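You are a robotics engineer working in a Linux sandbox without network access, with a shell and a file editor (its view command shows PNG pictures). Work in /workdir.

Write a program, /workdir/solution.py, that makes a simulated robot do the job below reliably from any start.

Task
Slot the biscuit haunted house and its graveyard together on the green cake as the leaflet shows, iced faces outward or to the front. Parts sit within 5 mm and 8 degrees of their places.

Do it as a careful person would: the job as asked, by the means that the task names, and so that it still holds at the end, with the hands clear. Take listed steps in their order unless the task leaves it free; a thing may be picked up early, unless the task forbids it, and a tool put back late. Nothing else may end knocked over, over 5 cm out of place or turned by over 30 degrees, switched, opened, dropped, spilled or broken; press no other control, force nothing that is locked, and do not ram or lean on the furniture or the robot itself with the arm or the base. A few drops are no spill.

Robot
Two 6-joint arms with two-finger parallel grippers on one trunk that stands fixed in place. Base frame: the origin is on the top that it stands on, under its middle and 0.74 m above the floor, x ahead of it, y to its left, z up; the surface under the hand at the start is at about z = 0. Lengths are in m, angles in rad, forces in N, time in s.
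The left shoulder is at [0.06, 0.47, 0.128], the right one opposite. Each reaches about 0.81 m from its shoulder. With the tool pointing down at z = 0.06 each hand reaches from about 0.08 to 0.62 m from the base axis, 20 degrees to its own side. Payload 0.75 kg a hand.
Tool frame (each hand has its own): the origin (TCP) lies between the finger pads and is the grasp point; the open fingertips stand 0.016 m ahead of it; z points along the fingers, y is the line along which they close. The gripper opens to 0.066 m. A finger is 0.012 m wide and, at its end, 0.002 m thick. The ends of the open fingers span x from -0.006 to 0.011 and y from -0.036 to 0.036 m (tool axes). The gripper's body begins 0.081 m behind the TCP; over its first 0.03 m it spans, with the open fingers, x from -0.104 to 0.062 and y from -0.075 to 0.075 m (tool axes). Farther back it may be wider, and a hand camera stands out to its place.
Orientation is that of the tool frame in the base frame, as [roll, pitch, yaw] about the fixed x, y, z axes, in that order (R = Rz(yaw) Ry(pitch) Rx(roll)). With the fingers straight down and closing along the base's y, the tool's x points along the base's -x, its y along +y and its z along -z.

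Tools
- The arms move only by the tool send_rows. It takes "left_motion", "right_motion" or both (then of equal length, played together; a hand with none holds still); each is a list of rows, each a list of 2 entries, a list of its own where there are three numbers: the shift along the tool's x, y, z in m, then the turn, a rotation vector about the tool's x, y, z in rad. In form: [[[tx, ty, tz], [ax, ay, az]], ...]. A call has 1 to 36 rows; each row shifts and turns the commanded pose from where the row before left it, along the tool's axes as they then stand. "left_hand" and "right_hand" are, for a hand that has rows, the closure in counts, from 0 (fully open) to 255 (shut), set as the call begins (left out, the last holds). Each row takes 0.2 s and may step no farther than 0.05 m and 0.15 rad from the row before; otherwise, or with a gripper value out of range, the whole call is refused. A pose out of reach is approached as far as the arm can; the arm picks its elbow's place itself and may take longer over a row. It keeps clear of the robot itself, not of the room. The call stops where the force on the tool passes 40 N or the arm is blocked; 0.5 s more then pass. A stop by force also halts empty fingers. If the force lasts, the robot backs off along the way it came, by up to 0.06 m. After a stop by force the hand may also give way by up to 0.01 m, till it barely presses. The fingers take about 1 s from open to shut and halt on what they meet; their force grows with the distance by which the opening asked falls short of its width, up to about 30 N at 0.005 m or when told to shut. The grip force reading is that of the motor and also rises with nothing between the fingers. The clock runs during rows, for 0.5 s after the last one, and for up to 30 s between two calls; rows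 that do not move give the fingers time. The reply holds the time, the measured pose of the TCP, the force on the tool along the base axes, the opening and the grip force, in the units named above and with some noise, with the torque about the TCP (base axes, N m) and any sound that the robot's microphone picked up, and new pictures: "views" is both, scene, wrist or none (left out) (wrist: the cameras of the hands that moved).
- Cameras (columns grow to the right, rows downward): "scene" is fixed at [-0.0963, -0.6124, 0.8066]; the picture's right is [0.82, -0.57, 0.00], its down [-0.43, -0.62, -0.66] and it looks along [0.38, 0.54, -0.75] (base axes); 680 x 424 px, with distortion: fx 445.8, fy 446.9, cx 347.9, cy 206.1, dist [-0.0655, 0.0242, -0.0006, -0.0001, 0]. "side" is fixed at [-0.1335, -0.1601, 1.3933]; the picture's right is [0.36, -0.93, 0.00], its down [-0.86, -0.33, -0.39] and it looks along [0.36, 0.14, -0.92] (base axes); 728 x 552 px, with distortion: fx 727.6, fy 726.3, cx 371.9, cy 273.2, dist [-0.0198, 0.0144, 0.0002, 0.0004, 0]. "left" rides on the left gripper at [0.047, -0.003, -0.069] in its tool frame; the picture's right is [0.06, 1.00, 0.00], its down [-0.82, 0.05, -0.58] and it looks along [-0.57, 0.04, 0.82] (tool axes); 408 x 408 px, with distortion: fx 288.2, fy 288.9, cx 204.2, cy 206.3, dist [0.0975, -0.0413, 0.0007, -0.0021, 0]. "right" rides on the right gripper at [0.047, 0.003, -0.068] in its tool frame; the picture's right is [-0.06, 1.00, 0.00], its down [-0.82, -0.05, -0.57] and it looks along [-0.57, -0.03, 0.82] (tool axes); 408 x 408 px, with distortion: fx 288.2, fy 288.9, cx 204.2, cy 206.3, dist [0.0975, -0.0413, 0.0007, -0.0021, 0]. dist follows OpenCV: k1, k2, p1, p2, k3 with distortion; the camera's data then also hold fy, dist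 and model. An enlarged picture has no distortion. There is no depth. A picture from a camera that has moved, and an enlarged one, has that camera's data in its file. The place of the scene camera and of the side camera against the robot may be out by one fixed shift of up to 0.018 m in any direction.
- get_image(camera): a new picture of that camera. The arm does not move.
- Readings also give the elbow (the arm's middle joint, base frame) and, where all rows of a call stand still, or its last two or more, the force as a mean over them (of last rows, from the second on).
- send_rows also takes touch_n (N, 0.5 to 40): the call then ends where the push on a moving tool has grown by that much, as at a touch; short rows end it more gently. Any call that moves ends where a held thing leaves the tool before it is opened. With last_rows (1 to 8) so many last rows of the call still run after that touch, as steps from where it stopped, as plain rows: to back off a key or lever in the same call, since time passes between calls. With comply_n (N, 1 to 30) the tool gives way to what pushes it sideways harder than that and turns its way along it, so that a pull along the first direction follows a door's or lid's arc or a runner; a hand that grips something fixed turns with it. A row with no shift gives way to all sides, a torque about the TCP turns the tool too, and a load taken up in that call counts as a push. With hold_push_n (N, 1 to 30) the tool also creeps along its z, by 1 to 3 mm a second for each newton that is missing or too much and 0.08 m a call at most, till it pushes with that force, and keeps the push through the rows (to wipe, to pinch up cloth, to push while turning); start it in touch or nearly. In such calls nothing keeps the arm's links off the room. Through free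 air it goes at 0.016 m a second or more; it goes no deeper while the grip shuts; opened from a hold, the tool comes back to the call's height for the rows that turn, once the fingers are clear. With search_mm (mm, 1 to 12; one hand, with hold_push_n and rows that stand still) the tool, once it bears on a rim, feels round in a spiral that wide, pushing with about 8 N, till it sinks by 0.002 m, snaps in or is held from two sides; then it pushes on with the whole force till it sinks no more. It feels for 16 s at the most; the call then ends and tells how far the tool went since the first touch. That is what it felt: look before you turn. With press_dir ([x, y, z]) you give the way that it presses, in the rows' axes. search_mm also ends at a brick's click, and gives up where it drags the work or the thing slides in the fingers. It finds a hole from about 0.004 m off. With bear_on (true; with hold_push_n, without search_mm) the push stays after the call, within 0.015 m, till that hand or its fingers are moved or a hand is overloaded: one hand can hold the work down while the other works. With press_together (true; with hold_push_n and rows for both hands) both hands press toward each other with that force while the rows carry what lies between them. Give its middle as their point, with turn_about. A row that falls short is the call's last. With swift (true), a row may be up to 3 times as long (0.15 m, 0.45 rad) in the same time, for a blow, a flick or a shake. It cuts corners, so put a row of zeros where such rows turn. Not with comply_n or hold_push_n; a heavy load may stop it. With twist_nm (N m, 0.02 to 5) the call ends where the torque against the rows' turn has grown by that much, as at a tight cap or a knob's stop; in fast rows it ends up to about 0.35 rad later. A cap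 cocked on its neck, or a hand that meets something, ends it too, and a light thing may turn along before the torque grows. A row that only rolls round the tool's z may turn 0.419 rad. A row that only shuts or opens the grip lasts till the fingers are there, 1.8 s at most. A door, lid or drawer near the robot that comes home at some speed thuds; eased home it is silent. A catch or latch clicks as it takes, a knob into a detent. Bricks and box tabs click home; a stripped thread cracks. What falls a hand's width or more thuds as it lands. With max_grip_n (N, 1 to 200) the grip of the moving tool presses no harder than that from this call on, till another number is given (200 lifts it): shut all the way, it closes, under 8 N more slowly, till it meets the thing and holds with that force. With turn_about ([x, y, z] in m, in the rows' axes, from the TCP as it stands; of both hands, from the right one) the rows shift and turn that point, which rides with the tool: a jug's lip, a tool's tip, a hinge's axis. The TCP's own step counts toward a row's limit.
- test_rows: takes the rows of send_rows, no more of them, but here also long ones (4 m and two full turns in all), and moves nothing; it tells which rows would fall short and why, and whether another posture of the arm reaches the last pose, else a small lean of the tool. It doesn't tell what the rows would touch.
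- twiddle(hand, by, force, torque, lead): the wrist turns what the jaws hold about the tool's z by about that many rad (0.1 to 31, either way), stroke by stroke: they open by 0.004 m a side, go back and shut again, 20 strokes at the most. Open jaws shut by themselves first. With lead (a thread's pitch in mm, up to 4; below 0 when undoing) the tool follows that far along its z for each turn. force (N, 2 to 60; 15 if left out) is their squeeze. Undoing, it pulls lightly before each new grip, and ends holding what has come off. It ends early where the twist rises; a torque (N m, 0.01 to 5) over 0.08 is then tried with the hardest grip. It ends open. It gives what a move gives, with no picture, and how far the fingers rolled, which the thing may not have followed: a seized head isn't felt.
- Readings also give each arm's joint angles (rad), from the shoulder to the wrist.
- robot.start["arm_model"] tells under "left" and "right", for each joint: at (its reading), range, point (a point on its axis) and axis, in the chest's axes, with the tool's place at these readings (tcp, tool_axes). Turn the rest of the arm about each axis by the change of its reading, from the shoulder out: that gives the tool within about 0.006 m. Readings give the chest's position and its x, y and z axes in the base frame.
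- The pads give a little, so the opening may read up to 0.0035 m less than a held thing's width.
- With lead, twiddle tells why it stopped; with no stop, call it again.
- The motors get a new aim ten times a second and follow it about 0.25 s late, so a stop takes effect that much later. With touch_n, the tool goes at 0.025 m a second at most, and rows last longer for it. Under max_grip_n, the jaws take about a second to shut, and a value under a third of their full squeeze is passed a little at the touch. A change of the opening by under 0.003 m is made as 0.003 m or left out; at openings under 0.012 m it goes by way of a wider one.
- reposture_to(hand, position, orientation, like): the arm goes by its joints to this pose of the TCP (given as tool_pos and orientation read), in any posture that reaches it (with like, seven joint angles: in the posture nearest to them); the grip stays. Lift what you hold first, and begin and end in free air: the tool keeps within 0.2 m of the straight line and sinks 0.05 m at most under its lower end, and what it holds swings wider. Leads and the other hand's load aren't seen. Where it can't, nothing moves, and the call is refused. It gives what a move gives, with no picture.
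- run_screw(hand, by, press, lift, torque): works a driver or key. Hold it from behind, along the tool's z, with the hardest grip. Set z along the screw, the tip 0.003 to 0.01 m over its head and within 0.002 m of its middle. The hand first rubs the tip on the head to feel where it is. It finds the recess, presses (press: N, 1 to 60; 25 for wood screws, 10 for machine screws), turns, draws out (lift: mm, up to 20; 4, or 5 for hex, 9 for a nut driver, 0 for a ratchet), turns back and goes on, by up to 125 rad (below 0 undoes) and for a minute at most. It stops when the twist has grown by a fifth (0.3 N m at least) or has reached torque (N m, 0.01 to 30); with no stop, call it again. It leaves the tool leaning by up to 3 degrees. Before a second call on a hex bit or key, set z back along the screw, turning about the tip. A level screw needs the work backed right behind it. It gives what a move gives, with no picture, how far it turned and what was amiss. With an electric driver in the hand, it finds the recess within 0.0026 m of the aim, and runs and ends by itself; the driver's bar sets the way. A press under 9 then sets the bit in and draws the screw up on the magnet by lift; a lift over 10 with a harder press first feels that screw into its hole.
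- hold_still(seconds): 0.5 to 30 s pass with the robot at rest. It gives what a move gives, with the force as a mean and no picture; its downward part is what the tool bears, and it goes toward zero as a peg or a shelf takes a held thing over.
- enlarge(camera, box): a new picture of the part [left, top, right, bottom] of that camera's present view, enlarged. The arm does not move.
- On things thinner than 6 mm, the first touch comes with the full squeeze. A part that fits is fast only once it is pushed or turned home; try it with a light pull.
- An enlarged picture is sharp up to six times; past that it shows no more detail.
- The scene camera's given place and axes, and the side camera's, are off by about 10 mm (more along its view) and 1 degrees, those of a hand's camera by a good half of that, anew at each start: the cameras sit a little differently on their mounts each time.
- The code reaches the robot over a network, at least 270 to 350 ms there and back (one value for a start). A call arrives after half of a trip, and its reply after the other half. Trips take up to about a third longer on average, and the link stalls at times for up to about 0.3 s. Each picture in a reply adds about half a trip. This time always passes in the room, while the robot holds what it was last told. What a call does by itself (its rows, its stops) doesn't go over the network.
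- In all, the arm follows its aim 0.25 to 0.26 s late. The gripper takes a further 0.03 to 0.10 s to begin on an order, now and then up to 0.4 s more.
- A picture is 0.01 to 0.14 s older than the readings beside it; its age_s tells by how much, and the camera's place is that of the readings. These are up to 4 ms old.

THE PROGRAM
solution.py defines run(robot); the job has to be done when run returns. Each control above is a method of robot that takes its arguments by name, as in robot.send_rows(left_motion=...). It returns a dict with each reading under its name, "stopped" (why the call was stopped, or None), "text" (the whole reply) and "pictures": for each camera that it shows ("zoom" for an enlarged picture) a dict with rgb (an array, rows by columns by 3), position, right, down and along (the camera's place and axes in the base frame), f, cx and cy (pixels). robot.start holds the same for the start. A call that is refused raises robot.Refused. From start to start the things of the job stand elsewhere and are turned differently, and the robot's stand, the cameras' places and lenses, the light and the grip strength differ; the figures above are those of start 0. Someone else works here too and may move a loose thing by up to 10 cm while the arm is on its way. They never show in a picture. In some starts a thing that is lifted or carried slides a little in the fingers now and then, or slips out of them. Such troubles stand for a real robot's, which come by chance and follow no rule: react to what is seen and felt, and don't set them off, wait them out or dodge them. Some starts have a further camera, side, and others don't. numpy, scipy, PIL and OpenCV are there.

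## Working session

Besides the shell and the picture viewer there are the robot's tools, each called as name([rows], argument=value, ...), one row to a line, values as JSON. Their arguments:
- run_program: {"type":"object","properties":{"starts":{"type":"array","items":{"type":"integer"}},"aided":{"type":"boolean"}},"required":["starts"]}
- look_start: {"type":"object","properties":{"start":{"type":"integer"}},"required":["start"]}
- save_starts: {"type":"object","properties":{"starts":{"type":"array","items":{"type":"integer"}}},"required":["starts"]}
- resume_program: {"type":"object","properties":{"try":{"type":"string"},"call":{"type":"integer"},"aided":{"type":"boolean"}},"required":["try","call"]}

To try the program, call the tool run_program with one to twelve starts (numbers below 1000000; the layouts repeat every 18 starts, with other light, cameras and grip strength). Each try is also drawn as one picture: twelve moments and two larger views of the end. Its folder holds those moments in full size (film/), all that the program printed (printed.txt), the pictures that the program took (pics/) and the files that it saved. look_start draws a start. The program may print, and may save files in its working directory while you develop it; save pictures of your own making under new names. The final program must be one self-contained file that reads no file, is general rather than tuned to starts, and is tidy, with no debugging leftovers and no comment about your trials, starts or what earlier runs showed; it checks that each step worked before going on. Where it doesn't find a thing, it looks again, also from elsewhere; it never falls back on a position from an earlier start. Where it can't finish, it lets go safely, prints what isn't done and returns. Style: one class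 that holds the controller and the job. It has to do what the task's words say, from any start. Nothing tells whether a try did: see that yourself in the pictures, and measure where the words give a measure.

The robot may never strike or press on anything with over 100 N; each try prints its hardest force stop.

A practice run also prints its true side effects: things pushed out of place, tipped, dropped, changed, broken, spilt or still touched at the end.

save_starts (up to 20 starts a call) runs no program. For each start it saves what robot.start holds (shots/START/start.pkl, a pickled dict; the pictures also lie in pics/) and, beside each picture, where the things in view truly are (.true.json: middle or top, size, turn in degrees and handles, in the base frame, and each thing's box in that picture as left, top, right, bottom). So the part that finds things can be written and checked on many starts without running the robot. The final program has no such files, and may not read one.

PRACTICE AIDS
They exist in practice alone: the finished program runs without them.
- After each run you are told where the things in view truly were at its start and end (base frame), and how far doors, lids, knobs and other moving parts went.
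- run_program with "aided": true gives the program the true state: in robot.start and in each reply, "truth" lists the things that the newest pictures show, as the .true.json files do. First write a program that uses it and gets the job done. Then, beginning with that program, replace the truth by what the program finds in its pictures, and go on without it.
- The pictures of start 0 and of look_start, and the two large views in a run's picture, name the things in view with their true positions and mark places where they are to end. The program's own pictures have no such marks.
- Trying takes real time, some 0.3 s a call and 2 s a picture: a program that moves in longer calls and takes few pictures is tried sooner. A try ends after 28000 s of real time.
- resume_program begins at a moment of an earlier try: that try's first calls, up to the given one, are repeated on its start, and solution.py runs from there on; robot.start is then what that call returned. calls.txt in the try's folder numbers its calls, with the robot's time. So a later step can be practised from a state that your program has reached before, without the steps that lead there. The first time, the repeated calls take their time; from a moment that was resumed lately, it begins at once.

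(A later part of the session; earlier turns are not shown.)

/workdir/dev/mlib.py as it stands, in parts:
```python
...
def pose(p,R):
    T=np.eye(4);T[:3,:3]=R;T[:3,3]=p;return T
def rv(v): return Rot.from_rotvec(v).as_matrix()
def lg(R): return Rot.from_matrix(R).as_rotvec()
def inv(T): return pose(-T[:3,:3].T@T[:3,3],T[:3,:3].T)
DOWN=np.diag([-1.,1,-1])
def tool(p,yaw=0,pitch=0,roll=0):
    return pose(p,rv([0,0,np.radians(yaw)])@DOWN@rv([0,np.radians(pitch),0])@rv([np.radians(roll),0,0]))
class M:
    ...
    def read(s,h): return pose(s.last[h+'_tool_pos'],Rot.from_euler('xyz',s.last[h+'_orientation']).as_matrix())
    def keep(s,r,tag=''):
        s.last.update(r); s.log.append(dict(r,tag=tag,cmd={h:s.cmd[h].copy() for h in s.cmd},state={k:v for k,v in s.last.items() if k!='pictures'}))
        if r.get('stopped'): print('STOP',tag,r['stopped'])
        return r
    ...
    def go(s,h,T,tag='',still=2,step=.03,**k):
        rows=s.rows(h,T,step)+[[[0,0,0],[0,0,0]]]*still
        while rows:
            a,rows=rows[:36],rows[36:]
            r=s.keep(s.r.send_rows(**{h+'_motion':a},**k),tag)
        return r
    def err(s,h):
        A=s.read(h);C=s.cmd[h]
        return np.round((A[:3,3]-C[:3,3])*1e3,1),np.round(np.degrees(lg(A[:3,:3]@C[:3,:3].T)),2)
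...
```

```bash
cd /workdir; head -70 runs/004_start13/printed.txt | sed 's/array//g'; cat runs/004_start13/calls.txt | sed -n '1,6p;50,60p' | cut -c1-200
```

```text
still (([ 0. , -0.1, -3.9]), ([ 0.03,  0.4 , -0.03])) 1.3 0.8257031440734863
still (([ 0.1, -0.1, -3.9]), ([ 0.09,  0.4 , -0.03])) 2.7 1.7321815490722656
still (([ 0.1, -0.1, -3.8]), ([ 0.09,  0.4 , -0.03])) 4.2 2.5654852390289307
time: 4.2
left_tool_pos: [0.3164, 0.4834, 0.2644]
left_orientation: [3.14, -0.007, 3.141]
left_force: [-0.7, 0.7, -1.2]
left_mean force: [-0.83, 0.89, -1.52]
left_ft_torque: [-0.04, -0.14, 0.0]
left_finger_gap: 0.0659
left_grasp_force: 0.1
left_joint angles: [-0.051, -0.326, 0.0, 1.787, -0.002, 1.689, -0.051]
left_elbow: [0.02, 0.468, 0.431]
right_tool_pos: [0.3958, -0.4699, 0.2041]
right_orientation: [3.14, -0.011, 3.138]
right_force: [2.1, -0.2, 1.0]
right_mean force: [1.47, 0.32, 2.11]
right_ft_torque: [-0.03, 0.27, -0.04]
right_finger_gap: 0.0659
right_grasp_force: 0.1
right_joint angles: [0.0, -0.068, 0.0, 1.73, 0.002, 1.491, 0.002]
right_elbow: [0.0989, -0.4698, 0.431]
left joints allow a turn about the tool's z of: [2.967, -2.967]
chest position: [-0.0, -0.0001, 0.1278]
chest axes: [[1.0, 0.0, 0.0], [0.0, 1.0, 0.0], [0.0, 0.0, 1.0]]
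(([-1.9, -0.9, -3.8]), ([0.09, 0.29, 0.02]))
(([-1.1,  2.8, -5.3]), ([ 1.01,  0.52, -0.04]))
still (([-0.9,  2.4, -5.1]), ([ 1.01,  0.52, -0.04])) 10.4 6.4967005252838135
still (([-0.8,  1.9, -4.8]), ([ 0.89,  0.4 , -0.04])) 11.8 7.407002687454224
still (([-0.7,  1.7, -4.6]), ([ 0.89,  0.4 , -0.04])) 13.3 8.824178218841553
0 1 [299.5 201.4 245.1] (([-1.5,  1.4, -4.9]), ([ 0.89,  0.4 , -0.04])) [-7.6, 9.0, -6.0] [0.845, 0.014, 0.0, 1.497, -0.005, 1.646, 0.843]
0 1 [299.9 201.2 245.2] (([-2.1,  1.2, -4.8]), ([ 0.89,  0.4 , -0.04])) [-6.4, 7.5, -4.0] [0.845, 0.014, 0.0, 1.497, -0.005, 1.646, 0.843]
0 1 [301.3 201.5 244.6] (([-1.7,  1.5, -5.4]), ([ 0.89,  0.4 , -0.04])) [-8.0, 8.2, -5.2] [0.841, 0.017, 0.0, 1.496, -0.005, 1.646, 0.841]
0 1 [302.  201.2 243.7] (([-2. ,  1.2, -6.3]), ([ 1.01,  0.52, -0.04])) [-9.4, 8.5, -6.9] [0.84, 0.021, 0.0, 1.494, -0.005, 1.646, 0.84]
0 1 [303.5 201.5 244.1] (([-1.5,  1.5, -5.9]), ([0.89, 0.4 , 0.09])) [-9.0, 8.6, -7.1] [0.836, 0.023, 0.0, 1.491, -0.005, 1.646, 0.836]
0 1 [304.6 201.  244.4] (([-1.4,  1. , -5.6]), ([0.78, 0.4 , 0.09])) [-9.2, 9.5, -7.6] [0.836, 0.026, 0.0, 1.487, -0.005, 1.646, 0.836]
0 -1 [304.8 200.8 244.7] (([-0.2,  0.8, -5.3]), ([0.78, 0.29, 0.09])) [-7.8, 7.4, -6.1] [0.836, 0.026, 0.0, 1.485, -0.005, 1.646, 0.836]
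0 -1 [304.9 200.8 244.7] (([ 0.9,  0.8, -5.3]), ([0.78, 0.29, 0.09])) [-2.9, 1.2, 0.0] [0.836, 0.026, 0.0, 1.485, -0.005, 1.646, 0.836]
0 -1 [304.8 200.6 244.7] (([ 1.8,  0.6, -5.3]), ([0.78, 0.29, 0.09])) [-1.3, 2.7, -1.5] [0.836, 0.026, 0.0, 1.485, -0.005, 1.646, 0.836]
0 -1 [304.2 200.1 244.7] (([ 2.2,  0.1, -5.3]), ([0.78, 0.29, 0.02])) [1.0, -0.3, 0.8] [0.838, 0.026, 0.0, 1.485, -0.005, 1.646, 0.838]
0 -1 [303.6 199.8 244.4] (([ 2.6, -0.2, -5.6]), ([ 0.78,  0.4 , -0.04])) [5.4, -5.7, 6.1] [0.84, 0.026, 0.0, 1.485, -0.005, 1.646, 0.84]
0 -1 [302.6 199.5 243.7] (([ 2.6, -0.5, -6.3]), ([ 0.89,  0.4 , -0.04])) [5.9, -5.5, 7.0] [0.843, 0.026, 0.0, 1.487, -0.005, 1.646, 0.841]
1 1 [302.4 199.5 243.5] (([ 2.4, -1.5, -6.5]), ([1.01, 0.46, 0.03])) [6.1, -5.8, 5.0] [0.843, 0.026, 0.0, 1.489, -0.005, 1.646, 0.841]
1 1 [301.7 200.2 242. ] (([ 1.7, -1.8, -8. ]), ([1.18, 0.57, 0.02])) [6.4, -7.9, 6.2] [0.843, 0.026, 0.0, 1.494, -0.005, 1.646, 0.841]
1 1 [301.2 200.8 240.6] (([ 1.2, -2.2, -9.4]), ([1.29, 0.8 , 0.02])) [7.1, -8.2, 6.5] [0.843, 0.026, 0.0, 1.499, -0.005, 1.644, 0.841]
1 1 [301.1 201.3 239.6] (([  1.1,  -2.7, -10.4]), ([1.41, 0.92, 0.02])) [7.8, -9.1, 6.6] [0.843, 0.024, 0.0, 1.503, -0.005, 1.642, 0.841]
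1 1 [301.2 202.3 238.8] (([  1.2,  -2.7, -11.2]), ([1.52, 0.98, 0.14])) [7.1, -9.9, 6.9] [0.84, 0.024, 0.0, 1.506, -0.005, 1.642, 0.84]
1 1 [301.9 203.2 238.1] (([  1.9,  -2.8, -11.9]), ([1.64, 0.98, 0.08])) [8.3, -10.4, 6.2] [0.838, 0.024, 0.0, 1.508, -0.005, 1.642, 0.838]
1 -1 [301.9 203.3 238.1] (([  1.9,  -1.7, -11.9]), ([1.64, 0.98, 0.08])) [3.0, -4.3, -1.3] [0.836, 0.024, 0.0, 1.51, -0.005, 1.642, 0.838]
1 -1 [301.8 203.3 238.2] (([  1.8,  -0.7, -11.8]), ([1.64, 0.98, 0.08])) [1.8, -1.5, -0.9] [0.838, 0.023, 0.0, 1.51, -0.005, 1.642, 0.838]
1 -1 [301.7 203.1 238.5] (([  1.7,   0.1, -11.5]), ([1.52, 1.03, 0.08])) [-2.5, 3.0, -6.9] [0.838, 0.023, 0.0, 1.508, -0.005, 1.642, 0.838]
1 -1 [301.5 203.  239.1] (([  1.5,   1. , -10.9]), ([1.52, 0.92, 0.01])) [-1.8, 3.5, -4.9] [0.838, 0.023, 0.0, 1.508, -0.005, 1.642, 0.838]
1 -1 [300.8 202.1 239.5] (([  0.8,   1.1, -10.5]), ([ 1.41,  0.92, -0.03])) [-3.2, 4.5, -6.1] [0.841, 0.023, 0.0, 1.506, -0.005, 1.642, 0.841]
1 -1 [300.6 200.7 240.8] (([ 0.6,  0.7, -9.2]), ([1.18, 0.69, 0.03])) [-5.6, 6.8, -7.9] [0.845, 0.023, 0.0, 1.501, -0.005, 1.642, 0.843]
2 1 [300.7 200.5 241.1] (([ 0.7,  0.5, -9.9]), ([1.18, 0.69, 0.03])) [-4.3, 4.6, -6.5] [0.845, 0.023, 0.0, 1.501, -0.005, 1.642, 0.843]
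2 1 [300.3 200.7 241.7] (([  0.3,   0.7, -10.3]), ([ 1.29,  0.69, -0.04])) [-4.8, 5.8, -7.2] [0.845, 0.023, 0.0, 1.497, -0.005, 1.646, 0.843]
2 1 [300.4 200.6 243.3] (([ 0.4,  0.6, -9.7]), ([1.18, 0.69, 0.02])) [-5.9, 6.4, -8.6] [0.845, 0.023, 0.0, 1.494, -0.005, 1.649, 0.843]
2 1 [300.3 200.9 244.1] (([ 0.3,  0.9, -9.9]), ([1.18, 0.69, 0.02])) [-4.7, 6.7, -9.6] [0.845, 0.023, 0.0, 1.491, -0.005, 1.653, 0.843]
2 1 [300.5 200.5 245.6] (([ 0.5,  0.5, -9.4]), ([1.18, 0.63, 0.02])) [-4.6, 7.2, -8.3] [0.845, 0.023, 0.0, 1.487, -0.005, 1.656, 0.843]
2 1 [300.4 200.6 247.5] (([ 0.4,  0.6, -8.5]), ([1.12, 0.63, 0.02])) [-6.4, 6.8, -7.7] [0.845, 0.023, 0.0, 1.48, -0.005, 1.662, 0.843]
2 -1 [300.5 200.5 247.8] (([ 0.5,  0.5, -7.2]), ([1.12, 0.63, 0.02])) [-1.3, 0.8, -1.5] [0.845, 0.023, 0.0, 1.478, -0.005, 1.662, 0.843]
2 -1 [300.9 200.  247.7] (([ 0.9,  0. , -6.3]), ([ 1.01,  0.52, -0.04])) [3.7, -4.3, 5.0] [0.845, 0.023, 0.0, 1.478, -0.005, 1.658, 0.843]
2 -1 [300.8 200.  247.5] (([ 0.8,  0. , -5.5]), ([ 1.01,  0.52, -0.04])) [2.6, -1.2, 3.2] [0.845, 0.023, 0.0, 1.48, -0.005, 1.658, 0.843]
2 -1 [301.3 199.5 247.3] (([ 1.3, -0.5, -4.7]), ([ 0.84,  0.4 , -0.04])) [3.5, -3.0, 6.2] [0.845, 0.023, 0.0, 1.48, -0.005, 1.655, 0.843]
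2 -1 [301.3 199.4 245.9] (([ 1.3, -0.6, -5.1]), ([ 0.89,  0.4 , -0.04])) [5.5, -5.3, 6.2] [0.845, 0.023, 0.0, 1.485, -0.005, 1.649, 0.843]
2 -1 [301.1 199.4 245.1] (([ 1.1, -0.6, -4.9]), ([ 0.89,  0.4 , -0.04])) [5.4, -4.5, 7.2] [0.845, 0.023, 0.0, 1.487, -0.005, 1.648, 0.843]
36.06437397003174
left [0.3, 0.16, 0.25] 0 35 (([ 0. ,  0.5, -5.3]), ([ 0.83, -0.1 , -0.31])) [-15.3, 12.7, -8.2] [0.723, 0.407, 0.0, 1.068, 0.443, 2.112, 0.867] 37.95075869560242
left [0.25, 0.16, 0.2] 0 10 (([  2.2,  -0.8, -13.6]), ([ 1.55,  1.12, -0.08])) [9.7, -13.6, 3.3] [0.941, 0.117, 0.0, 1.578, 0.14, 1.587, 0.932] 39.93030500411987
left [0.33, 0.21000000000000002, 0.22] -90 10 (([-1.3,  0.7, -9.4]), ([1.29, 0.99, 0.26])) [-2.9, 2.1, -2.7] [0.831, 0.152, 0.0, 1.45, -0.12, 1.698, -0.742] 42.95983123779297
1 1.3 s send_rows
2 2.7 s send_rows
3 4.2 s send_rows
4 5.8 s send_rows
5 9.0 s send_rows
6 10.4 s send_rows
50 80.6 s send_rows
51 84.8 s send_rows
52 85.3 s enlarge
53 85.8 s get_image
54 88.7 s send_rows
55 92.0 s send_rows
56 95.6 s send_rows
57 97.8 s send_rows
58 102.0 s send_rows
59 108.8 s send_rows
60 113.0 s send_rows
```

```bash
cd /workdir; cat > /tmp/v.py <<'E'
import pickle,cv2,numpy as np
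st,log=pickle.load(open('runs/004_start13/log.pkl','rb'))
ims=[]
for i,r in enumerate(log):
    if 'pictures' in r and r['pictures']:
        for c,p in r['pictures'].items(): ims.append(p['rgb'])
    if i in(55,): print(r['text'])
print(len(ims))
cv2.imwrite('/tmp/a.png',np.vstack([np.hstack(ims[:4]),np.hstack(ims[4:8])])[...,::-1])
E
python3 /tmp/v.py
```

```text
time: 95.6
left_tool_pos: [0.3035, 0.4488, 0.2726]
left_orientation: [3.14, -0.017, -3.14]
left_force: [9.6, -1.7, 4.0]
left_ft_torque: [-0.08, -0.21, 0.02]
left_finger_gap: 0.0659
left_grasp_force: 0.1
left_joint angles: [0.087, -0.356, 0.0, 1.785, 0.0, 1.731, 0.087]
left_elbow: [0.0111, 0.4739, 0.43]
right_tool_pos: [0.3313, -0.0795, 0.2309]
right_orientation: [-3.131, -0.422, 3.131]
right_force: [-17.6, -19.1, -9.9]
right_ft_torque: [0.16, -0.23, -0.09]
right_finger_gap: 0.0659
right_grasp_force: 0.1
right_joint angles: [0.836, 0.735, 0.0, 0.487, 0.375, 2.182, 1.021]
right_elbow: [0.2239, -0.288, 0.3109]
right hand out of reach, approached as far as the arm can: row 14 (row 14: joint 5 at its end (1 is at the shoulder); short by 0.008 m and 0.017 rad)
right joints allow a turn about the tool's z of: [1.92, -4.014]
chest position: [-0.0, -0.0001, 0.1278]
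chest axes: [[1.0, 0.0, 0.0], [0.0, 1.0, 0.0], [0.0, 0.0, 1.0]]
18
```

View /tmp/a.png

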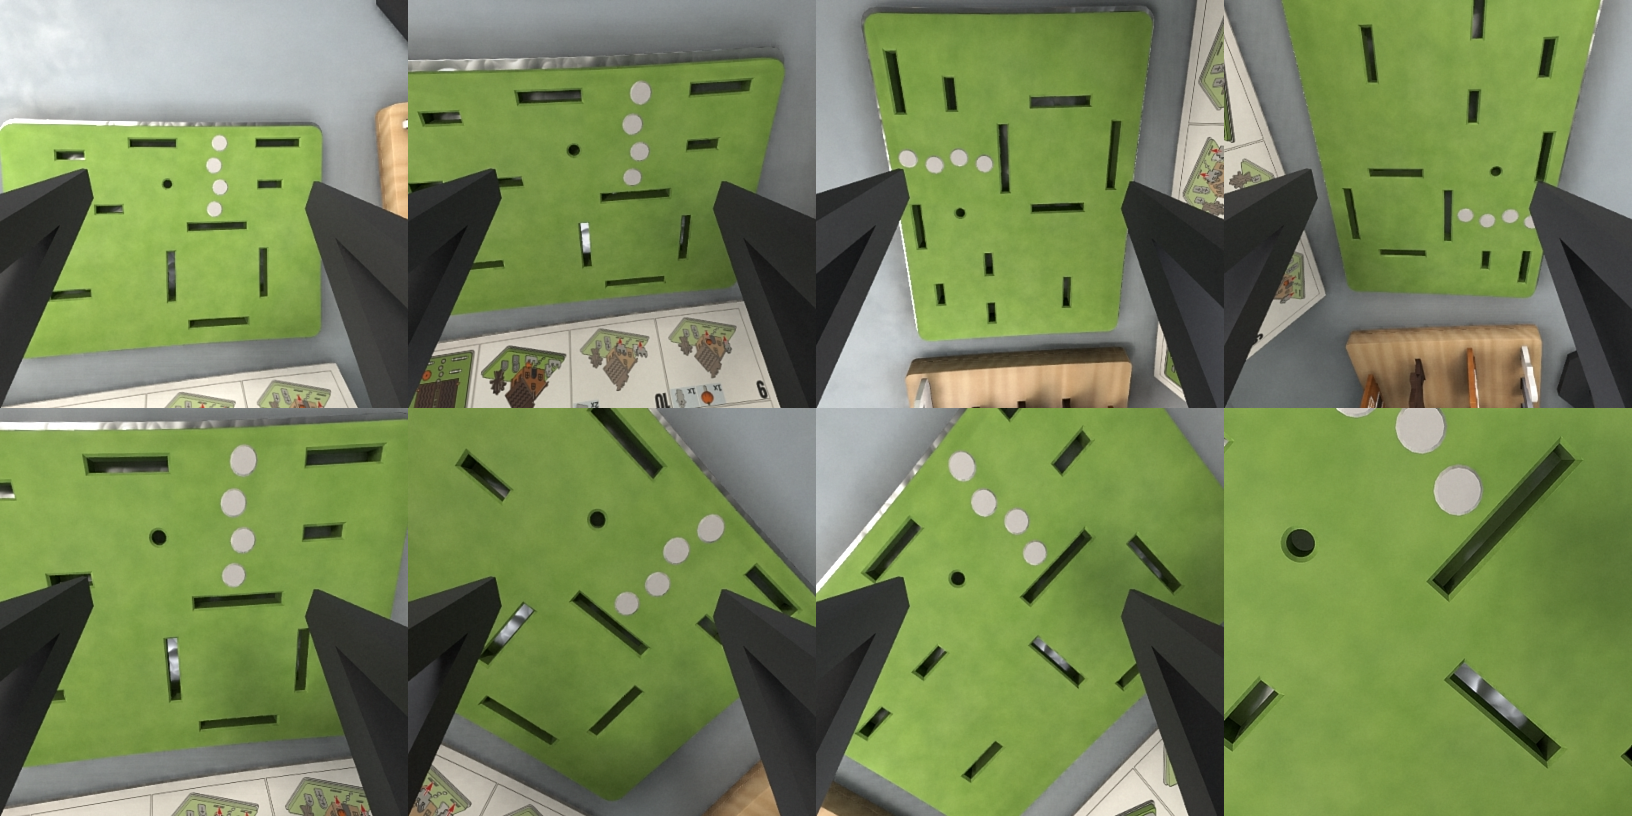

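```bash
cd /workdir; cat > dev/vt.py <<'E'
import numpy as np, cv2, json, pickle
from mlib import pose,rv,lg,inv
def loadpic(base):
    d=json.load(open(base+'.json')); d={k:(np.array(v) if isinstance(v,list) else v) for k,v in d.items()}
    d['rgb']=cv2.imread(base+'.png')[...,::-1].copy(); return d
def campose(p):
    R=np.stack([p['right'],p['down'],p['along']],1);U,_,V=np.linalg.svd(R);return pose(p['position'],U@V)
def proj(p,T,X):
    c=(X-T[:3,3])@T[:3,:3];x=c[...,0]/c[...,2];y=c[...,1]/c[...,2]
    if 'dist' in p:
        k1,k2,p1,p2,_=p['dist'];r=x*x+y*y;g=1+k1*r+k2*r*r
        x,y=x*g+2*p1*x*y+p2*(r+2*x*x),y*g+p1*(r+2*y*y)+2*p2*x*y
    return np.stack([p['f']*x+p['cx'],p.get('fy',p['f'])*y+p['cy']],-1)
def rectify(p,T,O,U,V,ur,vr,res=.00025,grid=.01):
    """image whose columns run along U and rows along -V"""
    u=np.arange(ur[0],ur[1],res);v=np.arange(vr[1],vr[0],-res)
    X=np.array(O)+u[None,:,None]*np.array(U)+v[:,None,None]*np.array(V)
    m=proj(p,T,X).astype(np.float32)
    im=cv2.remap(p['rgb'],m[...,0],m[...,1],cv2.INTER_CUBIC)
    if grid:
        ov=im.copy()
        for g in np.arange(np.ceil(ur[0]/grid),ur[1]/grid):
            x=int(round((g*grid-ur[0])/res));cv2.line(ov,(x,0),(x,len(v)),(0,255,255) if g%5 else (255,255,0),1)
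        for g in np.arange(np.ceil(vr[0]/grid),vr[1]/grid):
            y=int(round((vr[1]-g*grid)/res));cv2.line(ov,(0,y),(len(u),y),(0,255,255) if g%5 else (255,255,0),1)
        im=cv2.addWeighted(im,.75,ov,.25,0)
        for g in np.arange(np.ceil(ur[0]/grid),ur[1]/grid):
            cv2.putText(im,str(int(round(g*grid*1e3))),(int((g*grid-ur[0])/res)-8,10),0,.33,(255,255,255),1)
        for g in np.arange(np.ceil(vr[0]/grid),vr[1]/grid):
            cv2.putText(im,str(int(round(g*grid*1e3))),(0,int((vr[1]-g*grid)/res)+4),0,.33,(255,255,255),1)
    return im
def save(n,im): cv2.imwrite(n,np.ascontiguousarray(im[...,::-1]))
def tile(ims,cols):
    H=max(i.shape[0] for i in ims);W=max(i.shape[1] for i in ims)
    ims=[cv2.copyMakeBorder(np.ascontiguousarray(i),0,H-i.shape[0],0,W-i.shape[1],0) for i in ims]
    while len(ims)%cols: ims.append(np.zeros_like(ims[0]))
    return np.vstack([np.hstack(ims[i:i+cols]) for i in range(0,len(ims),cols)])
E
cd dev; cat > /tmp/v.py <<'E'
import sys;sys.path.insert(0,'/workdir/dev')
from vt import *
p=loadpic('/workdir/runs/003_start13/pics/007_zoom')
T=campose(p)
im=rectify(p,T,[.35,.16,.02],[0,-1,0],[1,0,0],(-.18,.18),(-.14,.14),.00025)
save('/tmp/a.png',im)
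E
python3 /tmp/v.py
```

```text
(no output)
```

View /tmp/a.png

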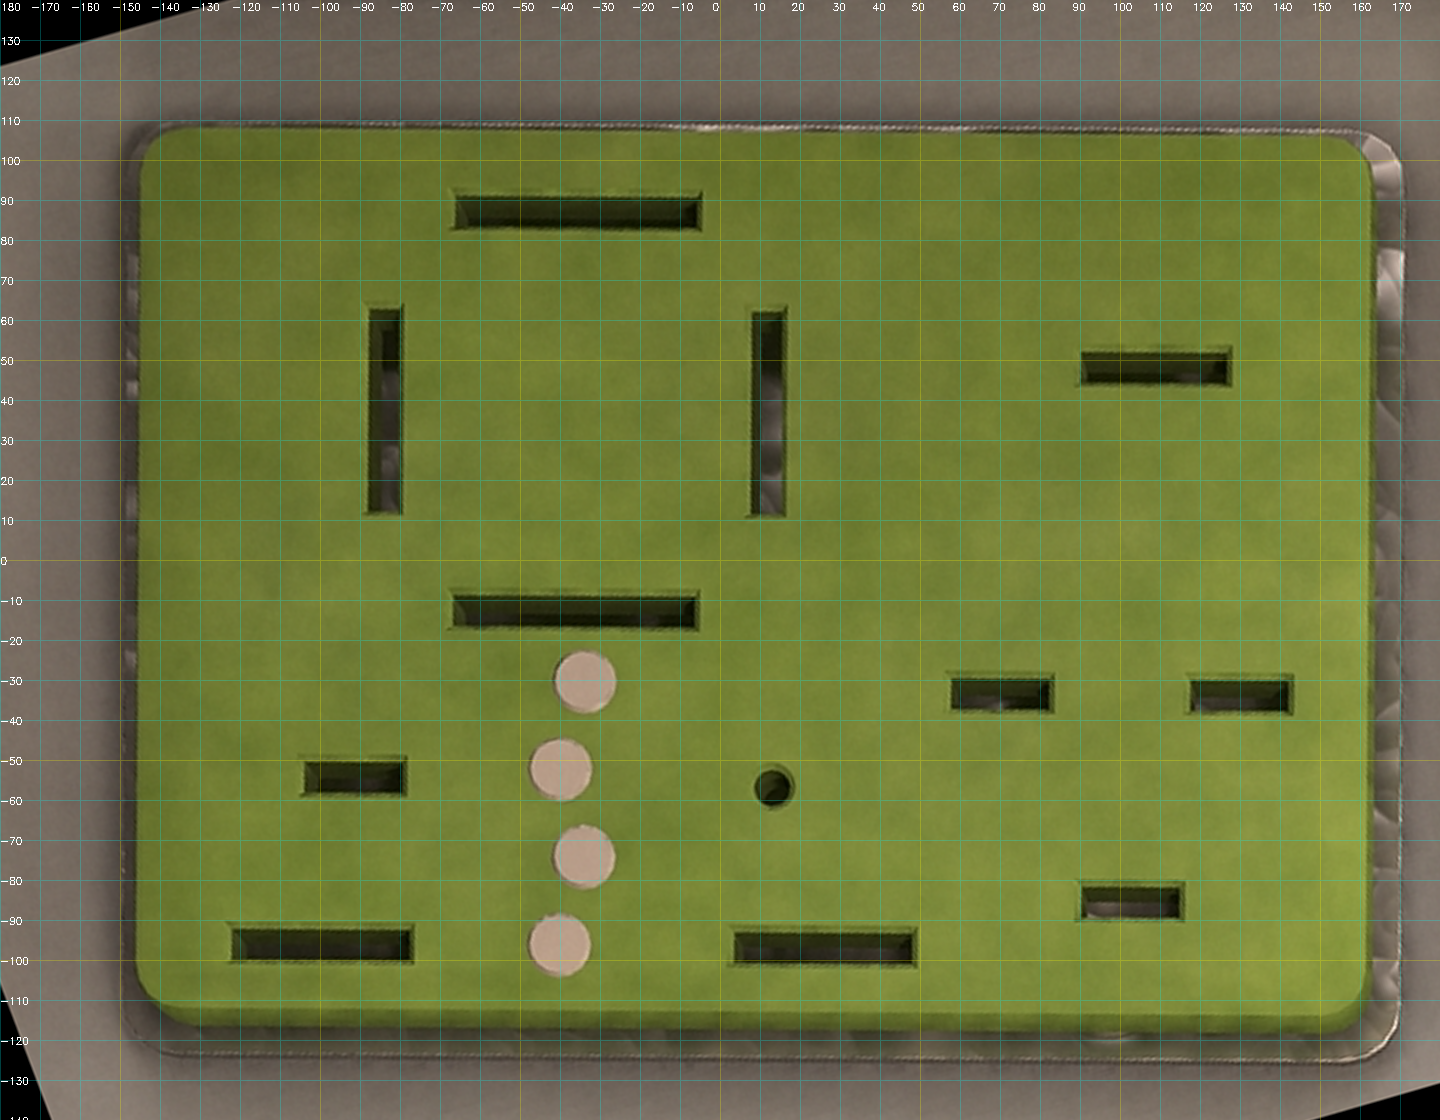

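```bash
cd /workdir/dev; cat > ef.py <<'E'
"""offline edge fitting for model building"""
import numpy as np, cv2
from vt import *
from scipy.optimize import least_squares
def poly_samples(V,step,closed=True,margin=.15):
    P=[];D=[]
    n=len(V)
    for i in range(n if closed else n-1):
        a,b=V[i],V[(i+1)%n];k=step[i] if hasattr(step,'__len__') else step
        t=(np.arange(k)+.5)/k;t=margin+(1-2*margin)*t if margin else t
        P.append(a+t[:,None]*(b-a));D.append(np.tile((b-a)/np.linalg.norm(b-a),(k,1)))
    return np.vstack(P),np.vstack(D)
def profiles(p,T,P,D,R,ds=.5,img=None):
    uv=proj(p,T,P);t=proj(p,T,P+1e-4*D)-uv;t/=np.linalg.norm(t,axis=1)[:,None]+1e-12;n=np.stack([-t[:,1],t[:,0]],1)
    s=np.arange(-R-1,R+1.01,ds);img=p['rgb'].astype(np.float32) if img is None else img
    pr=0
    for k in(-1,0,1):
        m=(uv[:,None]+s[None,:,None]*n[:,None]+k*t[:,None]).astype(np.float32)
        pr=pr+cv2.remap(img,m[...,0],m[...,1],cv2.INTER_CUBIC,borderMode=cv2.BORDER_REPLICATE)/3
    H,W=img.shape[:2]
    ok=(uv[:,0]>3)&(uv[:,0]<W-4)&(uv[:,1]>3)&(uv[:,1]<H-4)&(((P-T[:3,3])@T[:3,2])>0)
    return uv,n,s,pr,ok
def peak(g,s,sig=None):
    w=g*(np.exp(-.5*(s/sig)**2) if sig else 1)
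    loc=np.zeros_like(g,bool);loc[:,1:-1]=(g[:,1:-1]>=g[:,:-2])&(g[:,1:-1]>=g[:,2:])
    i=np.clip(np.argmax(np.where(loc,w,-1),1),1,len(s)-2);r=np.arange(len(g))
    a,b,c=g[r,i-1],g[r,i],g[r,i+1]
    return s[i]+(s[1]-s[0])*np.clip(.5*(a-c)/(a-2*b+c-1e-9),-1,1),b*loc[r,i]
def find(p,T,P,D,R,sig=None):
    uv,n,s,pr,ok=profiles(p,T,P,D,R)
    g=np.linalg.norm(pr[:,2:]-pr[:,:-2],axis=2)
    o,m=peak(g,s[1:-1],sig)
    return uv+o[:,None]*n,n,m*ok
def upd(T,x): return T@pose(x[:3],rv(x[3:]))
def draw(p,T,P,k=2,col=(255,0,255),im=None):
    if im is None: im=cv2.resize(p['rgb'],None,fx=k,fy=k,interpolation=cv2.INTER_CUBIC)
    for u in proj(p,T,P):
        if np.abs(u).max()<3000: cv2.circle(im,(int(((u[0]+.5)*k-.5)*16),int(((u[1]+.5)*k-.5)*16)),10,col,-1,cv2.LINE_AA,4)
    return im
E
cat > cakefit.py <<'E'
from ef import *
import sys
np.set_printoptions(precision=2,suppress=True,linewidth=160)
# X,Y,len,axis(0: along Y)
S=np.array([[50,0,61.4,0],[-50,0,61.4,0],[0,48,51.4,1],[0,-48,51.4,1],[11.5,-144.3,37.4,0],[-70,-106,25.4,0],[-70,-166,25.4,0],[-122,-139,25.4,0],[-91.5,55,25.4,0],[-133.5,63,45.4,0],[-133.5,-63,45.4,0]],float)
ST=np.array([[-67.5,-2.5],[-89.5,3.5],[-111.5,-2.5],[-133.5,3.5]])
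x0=np.r_[S[:,:3].ravel(),ST.ravel(),-93.7,-49.3,4.3, 8.4,1.5,7.5,1.0, 70.5,-149.5,110,-198.5]
def model(x):
    s=x[:33].reshape(11,3);st=x[33:41].reshape(4,2);hx,hy,hr,w,c,sr,sh,xa,xb,ya,yb=x[41:]
    P=[];D=[]
    for (X,Y,L),ax in zip(s,S[:,3]):
        a,b=(L/2,w/2) if ax else (w/2,L/2)
        V=np.array([[X-a,Y-b,-c],[X+a,Y-b,-c],[X+a,Y+b,-c],[X-a,Y+b,-c]])
        p,d=poly_samples(V,[10,3,10,3] if ax else [3,10,3,10]);P.append(p);D.append(d)
    t=np.arange(16)*np.pi/8;C=np.stack([np.cos(t),np.sin(t),0*t],1);Ct=np.stack([-np.sin(t),np.cos(t),0*t],1)
    for X,Y in st: P.append([X,Y,sh]+sr*C);D.append(Ct)
    P.append([hx,hy,-c]+hr*C);D.append(Ct)
    p,d=poly_samples(np.array([[xb,yb,0],[xa,yb,0],[xa,ya,0],[xb,ya,0]]),20,margin=.07);P.append(p);D.append(d)
    return np.vstack(P)*1e-3,np.vstack(D)
def usable(T,P,D):
    ok=np.ones(len(P),bool);out=np.cross(D,[0,0,1]);v=T[:3,3]-P
    ok[-80:]=(np.sum(out*v,1)<0)[-80:]
    steep=np.abs(np.sum(out*v,1))<v[:,2]*.9
    ok[:-80]=steep[:-80]
    return ok
def green(p):
    r=p['rgb'].astype(np.float32);return r[...,1]-.5*(r[...,0]+r[...,2])
def coarse(p,T,P,D):
    g=cv2.GaussianBlur(np.clip(green(p),0,40),(0,0),1.5);gx=cv2.Sobel(g,5,1,0);gy=cv2.Sobel(g,5,0,1);G=cv2.GaussianBlur(np.hypot(gx,gy),(0,0),1.5)
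    best=(-1,)
    c=np.array([-.04,-.044,0]);Q=P[::3]
    for yaw in np.radians(np.arange(-8,8.1,2)):
      for dz in(-.02,-.01,0,.01,.02):
        A=pose(c+[0,0,dz],rv([0,0,yaw]))@pose(-c,np.eye(3))
        sh=np.stack(np.meshgrid(np.arange(-.04,.041,.002),np.arange(-.04,.041,.002),[0]),-1).reshape(-1,3)
        m=proj(p,T,(Q@A[:3,:3].T+A[:3,3])[None]+sh[:,None]).astype(np.float32)
        sc=cv2.remap(G,m[...,0],m[...,1],1).sum(1);i=sc.argmax()
        if sc[i]>best[0]: best=(sc[i],pose(sh[i],np.eye(3))@A)
    return inv(best[1])@T
def fitcam(p,T,P,D):
    for R in(8,6,4,3,2,2):
        m,n,g=find(p,T,P,D,R);ok=(g>12)&usable(T,P,D)
        f=lambda x:np.sum((proj(p,upd(T,x),P[ok])-m[ok])*n[ok],1)
        r=least_squares(f,np.zeros(6),loss='cauchy',f_scale=R/5,x_scale=.001);T=upd(T,r.x)
    return T,np.median(np.abs(r.fun)),ok.sum()
if __name__=='__main__':
    st,log=pickle.load(open('../runs/004_start13/log.pkl','rb'))
    C=pose([.387,.1957,.022],np.eye(3));P,D=model(x0);V=[]
    for r in log:
        for c,p in (r.get('pictures') or {}).items():
            if c=='zoom' or r['text']=='taken': continue
            T0=inv(C)@campose(p);T=coarse(p,T0,P,D);T,e,n=fitcam(p,T,P,D)
            E=T@inv(T0);print(c,n,round(e,2),(T[:3,3]-T0[:3,3])*1e3,np.degrees(lg(E[:3,:3])));V.append((c,p,T,r['state']))
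    pickle.dump(V,open('cakeviews.pkl','wb'))
    save('/tmp/a.png',tile([draw(p,T,P,1) for c,p,T,_ in V[:12]],4))
E
python3 cakefit.py
```

```text
left 393 0.33 [ -5.7   -0.49 -15.26] [ 2.66 -3.93 -3.97]
left 352 0.4 [  2.95   5.94 -16.33] [ 2.88 -4.67 -5.81]
left 440 0.41 [14.56  1.7  -4.02] [ 4.02 -2.93 -4.93]
left 406 0.38 [  1.25  -9.15 -16.16] [ 4.47 -4.88 -4.7 ]
left 330 0.44 [ -0.68   5.97 -15.27] [ 2.6  -4.15 -6.17]
left 304 0.42 [ -3.75   0.75 -17.48] [ 3.1  -4.21 -6.66]
left 331 0.45 [ 6.52  6.58 -9.64] [ 2.73 -3.44 -5.8 ]
right 68 0.43 [ 4.71  6.6  -7.  ] [-2.15 -3.13  0.64]
right 36 0.38 [-28.09  16.4  -16.95] [ 2.1  -2.23  6.41]
right 34 0.06 [-13.83  -1.93  -2.82] [-1.68 -5.31  1.77]
right 135 0.23 [ 8.17 11.11  5.28] [-2.95 -2.72  2.21]
right 27 0.46 [-28.8    2.97 -23.1 ] [9.34 0.42 3.15]
right 0 nan [ 219.29  285.65 -199.47] [-30.42  51.41  87.86]
right 0 nan [ -96.28 -326.08  -70.89] [ 59.37 -22.39 -28.9 ]
numpy/_core/fromnumeric.py:3860: RuntimeWarning: Mean of empty slice.
  return _methods._mean(a, axis=axis, dtype=dtype,
numpy/_core/_methods.py:144: RuntimeWarning: invalid value encountered in scalar divide
  ret = ret.dtype.type(ret / rcount)
```

```bash
cd /workdir/dev
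cat > /tmp/k.py <<'E'
import sys;sys.path.insert(0,'/workdir/dev')
from mlib import *
np.set_printoptions(precision=4,suppress=True,linewidth=160)
for s in (0,5,13):
  d=pickle.load(open(f'/workdir/shots/{s}/start.pkl','rb'))
  for h in('left','right'):
    a=d['arm_model'][h];idx=[0,1,3,4,5,6]
    P=np.array(a['point'])[idx];A=np.array(a['axis'])[idx];q=np.array(a['at'])[idx]
    T=pose(a['tcp'],np.array(a['tool_axes']).T)
    for j in range(6):
        R=rv(-q[j]*A[j]/np.linalg.norm(A[j]));p=P[j].copy()
        P[j+1:]=(P[j+1:]-p)@R.T+p;A[j+1:]=A[j+1:]@R.T;T=pose(p-R@p,R)@T
    print(s,h,d['chest position'],d['chest axes']);
    if s==0:print(np.c_[P,A]);print(T)
    p=d['pictures'][h];C=pose(p['position'],np.stack([p['right'],p['down'],p['along']],1))
    Tt=pose(d[h+'_tool_pos'],Rot.from_euler('xyz',d[h+'_orientation']).as_matrix())
    print((inv(Tt)@C)[:3].ravel(),p['f'],p['cx'],p['cy'],p['dist'])
E
python3 /tmp/k.py
```

```text
0 left [-0.0, 0.0, 0.1282] [[1.0, 0.0, 0.0], [0.0, 1.0, 0.0], [0.0, 0.0, 1.0]]
[[ 0.06    0.47   -0.048   0.      0.     -1.    ]
 [ 0.06    0.47    0.      0.      1.      0.    ]
 [ 0.1196  0.47    0.3     0.      1.      0.    ]
 [ 0.1196  0.47    0.5     0.0001 -0.     -1.    ]
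 [ 0.1195  0.47    0.5999  0.0001  1.      0.    ]
 [ 0.1195  0.47    0.7047 -0.0001 -0.     -1.    ]]
[[ 1.      0.0009 -0.0007  0.1194]
 [-0.0009  1.      0.      0.47  ]
 [ 0.0007 -0.      1.      0.7997]
 [ 0.      0.      0.      1.    ]]
[ 0.0599 -0.8165 -0.5741  0.0472  0.9981  0.0478  0.0361 -0.0032 -0.002  -0.5752  0.8181 -0.0686] 288.2 204.2 206.3 [ 0.0975 -0.0413  0.0007 -0.0021  0.    ]
0 right [-0.0, 0.0, 0.1282] [[1.0, 0.0, 0.0], [0.0, 1.0, 0.0], [0.0, 0.0, 1.0]]
[[ 0.06   -0.47   -0.048   0.      0.      1.    ]
 [ 0.06   -0.47    0.     -0.0001  1.      0.    ]
 [ 0.1195 -0.47    0.3001 -0.0001  1.     -0.    ]
 [ 0.1196 -0.47    0.5001  0.0001 -0.      1.    ]
 [ 0.1196 -0.47    0.6001 -0.      1.      0.    ]
 [ 0.1196 -0.47    0.7048  0.      0.      1.    ]]
[[ 1.     -0.0007 -0.0008  0.1194]
 [ 0.0007  1.      0.     -0.4699]
 [ 0.0008 -0.      1.      0.7998]
 [ 0.      0.      0.      1.    ]]
[-0.0598 -0.8169 -0.5736  0.0463  0.9982 -0.0499 -0.033   0.0029 -0.0016 -0.5745  0.8184 -0.068 ] 288.2 204.2 206.3 [ 0.0975 -0.0413  0.0007 -0.0021  0.    ]
5 left [0.0001, -0.0, 0.128] [[1.0, 0.0004, 0.0], [-0.0004, 1.0, 0.0], [0.0, 0.0, 1.0]]
[ 0.0604 -0.816  -0.575   0.0474  0.9982  0.0493  0.0348 -0.0023 -0.     -0.5761  0.8174 -0.0687] 288.2 204.2 206.3 [ 0.0975 -0.0413  0.0007 -0.0021  0.    ]
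5 right [0.0001, -0.0, 0.128] [[1.0, 0.0004, 0.0], [-0.0004, 1.0, 0.0], [0.0, 0.0, 1.0]]
[-0.0601 -0.8159 -0.5751  0.0474  0.9981 -0.0501 -0.0336  0.0021 -0.0015 -0.5761  0.8174 -0.0676] 288.2 204.2 206.3 [ 0.0975 -0.0413  0.0007 -0.0021  0.    ]
13 left [-0.0, -0.0001, 0.1278] [[1.0, 0.0, 0.0], [0.0, 1.0, 0.0], [0.0, 0.0, 1.0]]
[ 0.0618 -0.8166 -0.5739  0.0474  0.9981  0.0509  0.0351 -0.0028  0.0006 -0.575   0.8182 -0.0686] 288.2 204.2 206.3 [ 0.0975 -0.0413  0.0007 -0.0021  0.    ]
13 right [-0.0, -0.0001, 0.1278] [[1.0, 0.0, 0.0], [0.0, 1.0, 0.0], [0.0, 0.0, 1.0]]
[-0.058  -0.816  -0.575   0.0476  0.9983 -0.0467 -0.0345  0.0021  0.0013 -0.5761  0.8174 -0.0676] 288.2 204.2 206.3 [ 0.0975 -0.0413  0.0007 -0.0021  0.    ]
```

```bash
cd /workdir/dev; cat >> mlib.py <<'E'
LIM=np.array([[-3.05,3.05],[-1.815,1.2217],[.035,3.1066],[-3.05,3.05],[-1.8326,2.199],[-3.05,3.05]])
BASE={'left':np.array([.06,.47,.128]),'right':np.array([.06,-.47,.128])}
def Rz(a): c,s=np.cos(a),np.sin(a);return np.array([[c,-s,0],[s,c,0],[0,0,1.]])
def Ry(a): c,s=np.cos(a),np.sin(a);return np.array([[c,0,s],[0,1.,0],[-s,0,c]])
def chain(h,q):
    p=BASE[h];R=Rz(q[0]);P=[p,p];A=[np.array([0,0,1.]),R[:,1]]
    R=R@Ry(q[1]);p=p+R@[.05955,0,.3];P.append(p);A.append(R[:,1])
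    R=R@Ry(q[2]);p=p+R@[0,0,.3];P+=[p,p,p];A.append(R[:,2])
    R=R@Rz(q[3]);A.append(R[:,1]);R=R@Ry(q[4]);A.append(R[:,2]);R=R@Rz(q[5])
    return pose(p+R[:,2]*.1998,R),np.array(P),np.array(A)
def fk(h,q): return chain(h,q)[0]
def jac(h,q):
    T,P,A=chain(h,q);return np.vstack([np.cross(A,T[:3,3]-P).T,A.T])
def ik(h,T,near=None,margin=0):
    w=T[:3,3]-.1998*T[:3,2]-BASE[h];a=np.arctan2(w[1],w[0]);r=np.hypot(w[0],w[1]);D=np.linalg.norm(w)
    L=np.hypot(.05955,.3);b=np.arctan2(.05955,.3);c=(D*D-L*L-.09)/(2*L*.3)
    if abs(c)>1: return None
    e=np.arccos(c);s=np.arctan2(r,w[2])-np.arctan2(.3*np.sin(e),L+.3*c)
    R=(Rz(a)@Ry(s+e)).T@T[:3,:3]
    q=np.array([a,s-b,e+b,np.arctan2(R[1,2],R[0,2]),np.arccos(np.clip(R[2,2],-1,1)),np.arctan2(R[2,1],-R[2,0])])
    if np.any(q<LIM[:,0]+margin) or np.any(q>LIM[:,1]-margin): return None
    return q
def jgo(s,h,q,tag='',still=2,step=.03,**k):
    q0=ik(h,s.cmd[h]);n=1
    while True:
        Ts=[fk(h,q0+(q-q0)*i/n) for i in range(n+1)]
        if all(np.linalg.norm(a[:3,3]-b[:3,3])<step and np.linalg.norm(lg(a[:3,:3].T@b[:3,:3]))<.12 for a,b in zip(Ts,Ts[1:])): break
        n+=1
    rows=sum([s.rows(h,T,step) for T in Ts[1:]],[])+[[[0,0,0],[0,0,0]]]*still
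    while rows:
        a,rows=rows[:36],rows[36:]
        r=s.keep(s.r.send_rows(**{h+'_motion':a},**k),tag)
        if 'reach' in r['text'] or 'clear' in r['text']: print('SHORT',r['text'][-500:])
    return r
M.jgo=jgo
E
cd ..; cp dev/mlib.py solution.py; cat >> solution.py <<'E'
def run(robot):
    np.set_printoptions(precision=1,suppress=True,linewidth=160)
    m=M(robot);rng=np.random.default_rng(1)
    tr={t['name']:t for t in robot.start['truth']}
    cy=(tr['gingerbread house front']['centre'][1]+tr['plain gingerbread gable']['centre'][1])/2
    park={'left':tool([.3,.47,.3]),'right':tool([.3,-.47,.3])}
    for h in park:
        T=m.cmd[h].copy();T[2,3]=.3;m.go(h,T);m.jgo(h,ik(h,park[h]))
    for h in park:
        n=0
        while n<24:
            R=rv([0,0,rng.uniform(-1.8,1.8)]);R=rv(np.r_[rng.normal(0,.35,2),0])@R@DOWN
            cam=R@np.array([-.57,0,.82]);c=np.array([.33,cy,.02])+np.r_[rng.normal(0,.03,2),0]-cam*rng.uniform(.2,.36)
            p=c-R@[.047,0,-.068];T=pose(p,R);q=ik(h,T,margin=.1)
            if q is None or q[2]<.5 or p[2]<(.17 if abs(p[1]-cy)<.1 else .22) or p[0]>.37 or R[2,2]>-.7 or R[0,2]<-.3 or abs(q[3])>1.5 or q[4]<.5: continue
            n+=1
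            r=m.jgo(h,q,'view',views='wrist',still=3);print(h,n,(ik(h,m.cmd[h])-ik(h,m.read(h)))*1e3)
            if n in(3,9):
                for j in range(6):
                    for d in(.03,-.06,.03):
                        q=q+d*np.eye(6)[j];r=m.jgo(h,q,f'step{j}',still=3,views='wrist' if d!=.03 or n==3 else 'none');print('  ',j,d,(ik(h,m.cmd[h])-ik(h,m.read(h)))*1e3)
        m.jgo(h,ik(h,park[h]))
        T=park[h];r=m.keep(robot.reposture_to(hand=h,position=(T[:3,3]+[0,0,.02]).tolist(),orientation=[np.pi,0,np.pi]),'repo');print(r['text']);m.cmd[h][2,3]+=.02;print(m.err(h))
        m.go(h,m.cmd[h]);print(m.err(h))
    m.save()
E
```

```text
(no output)
```

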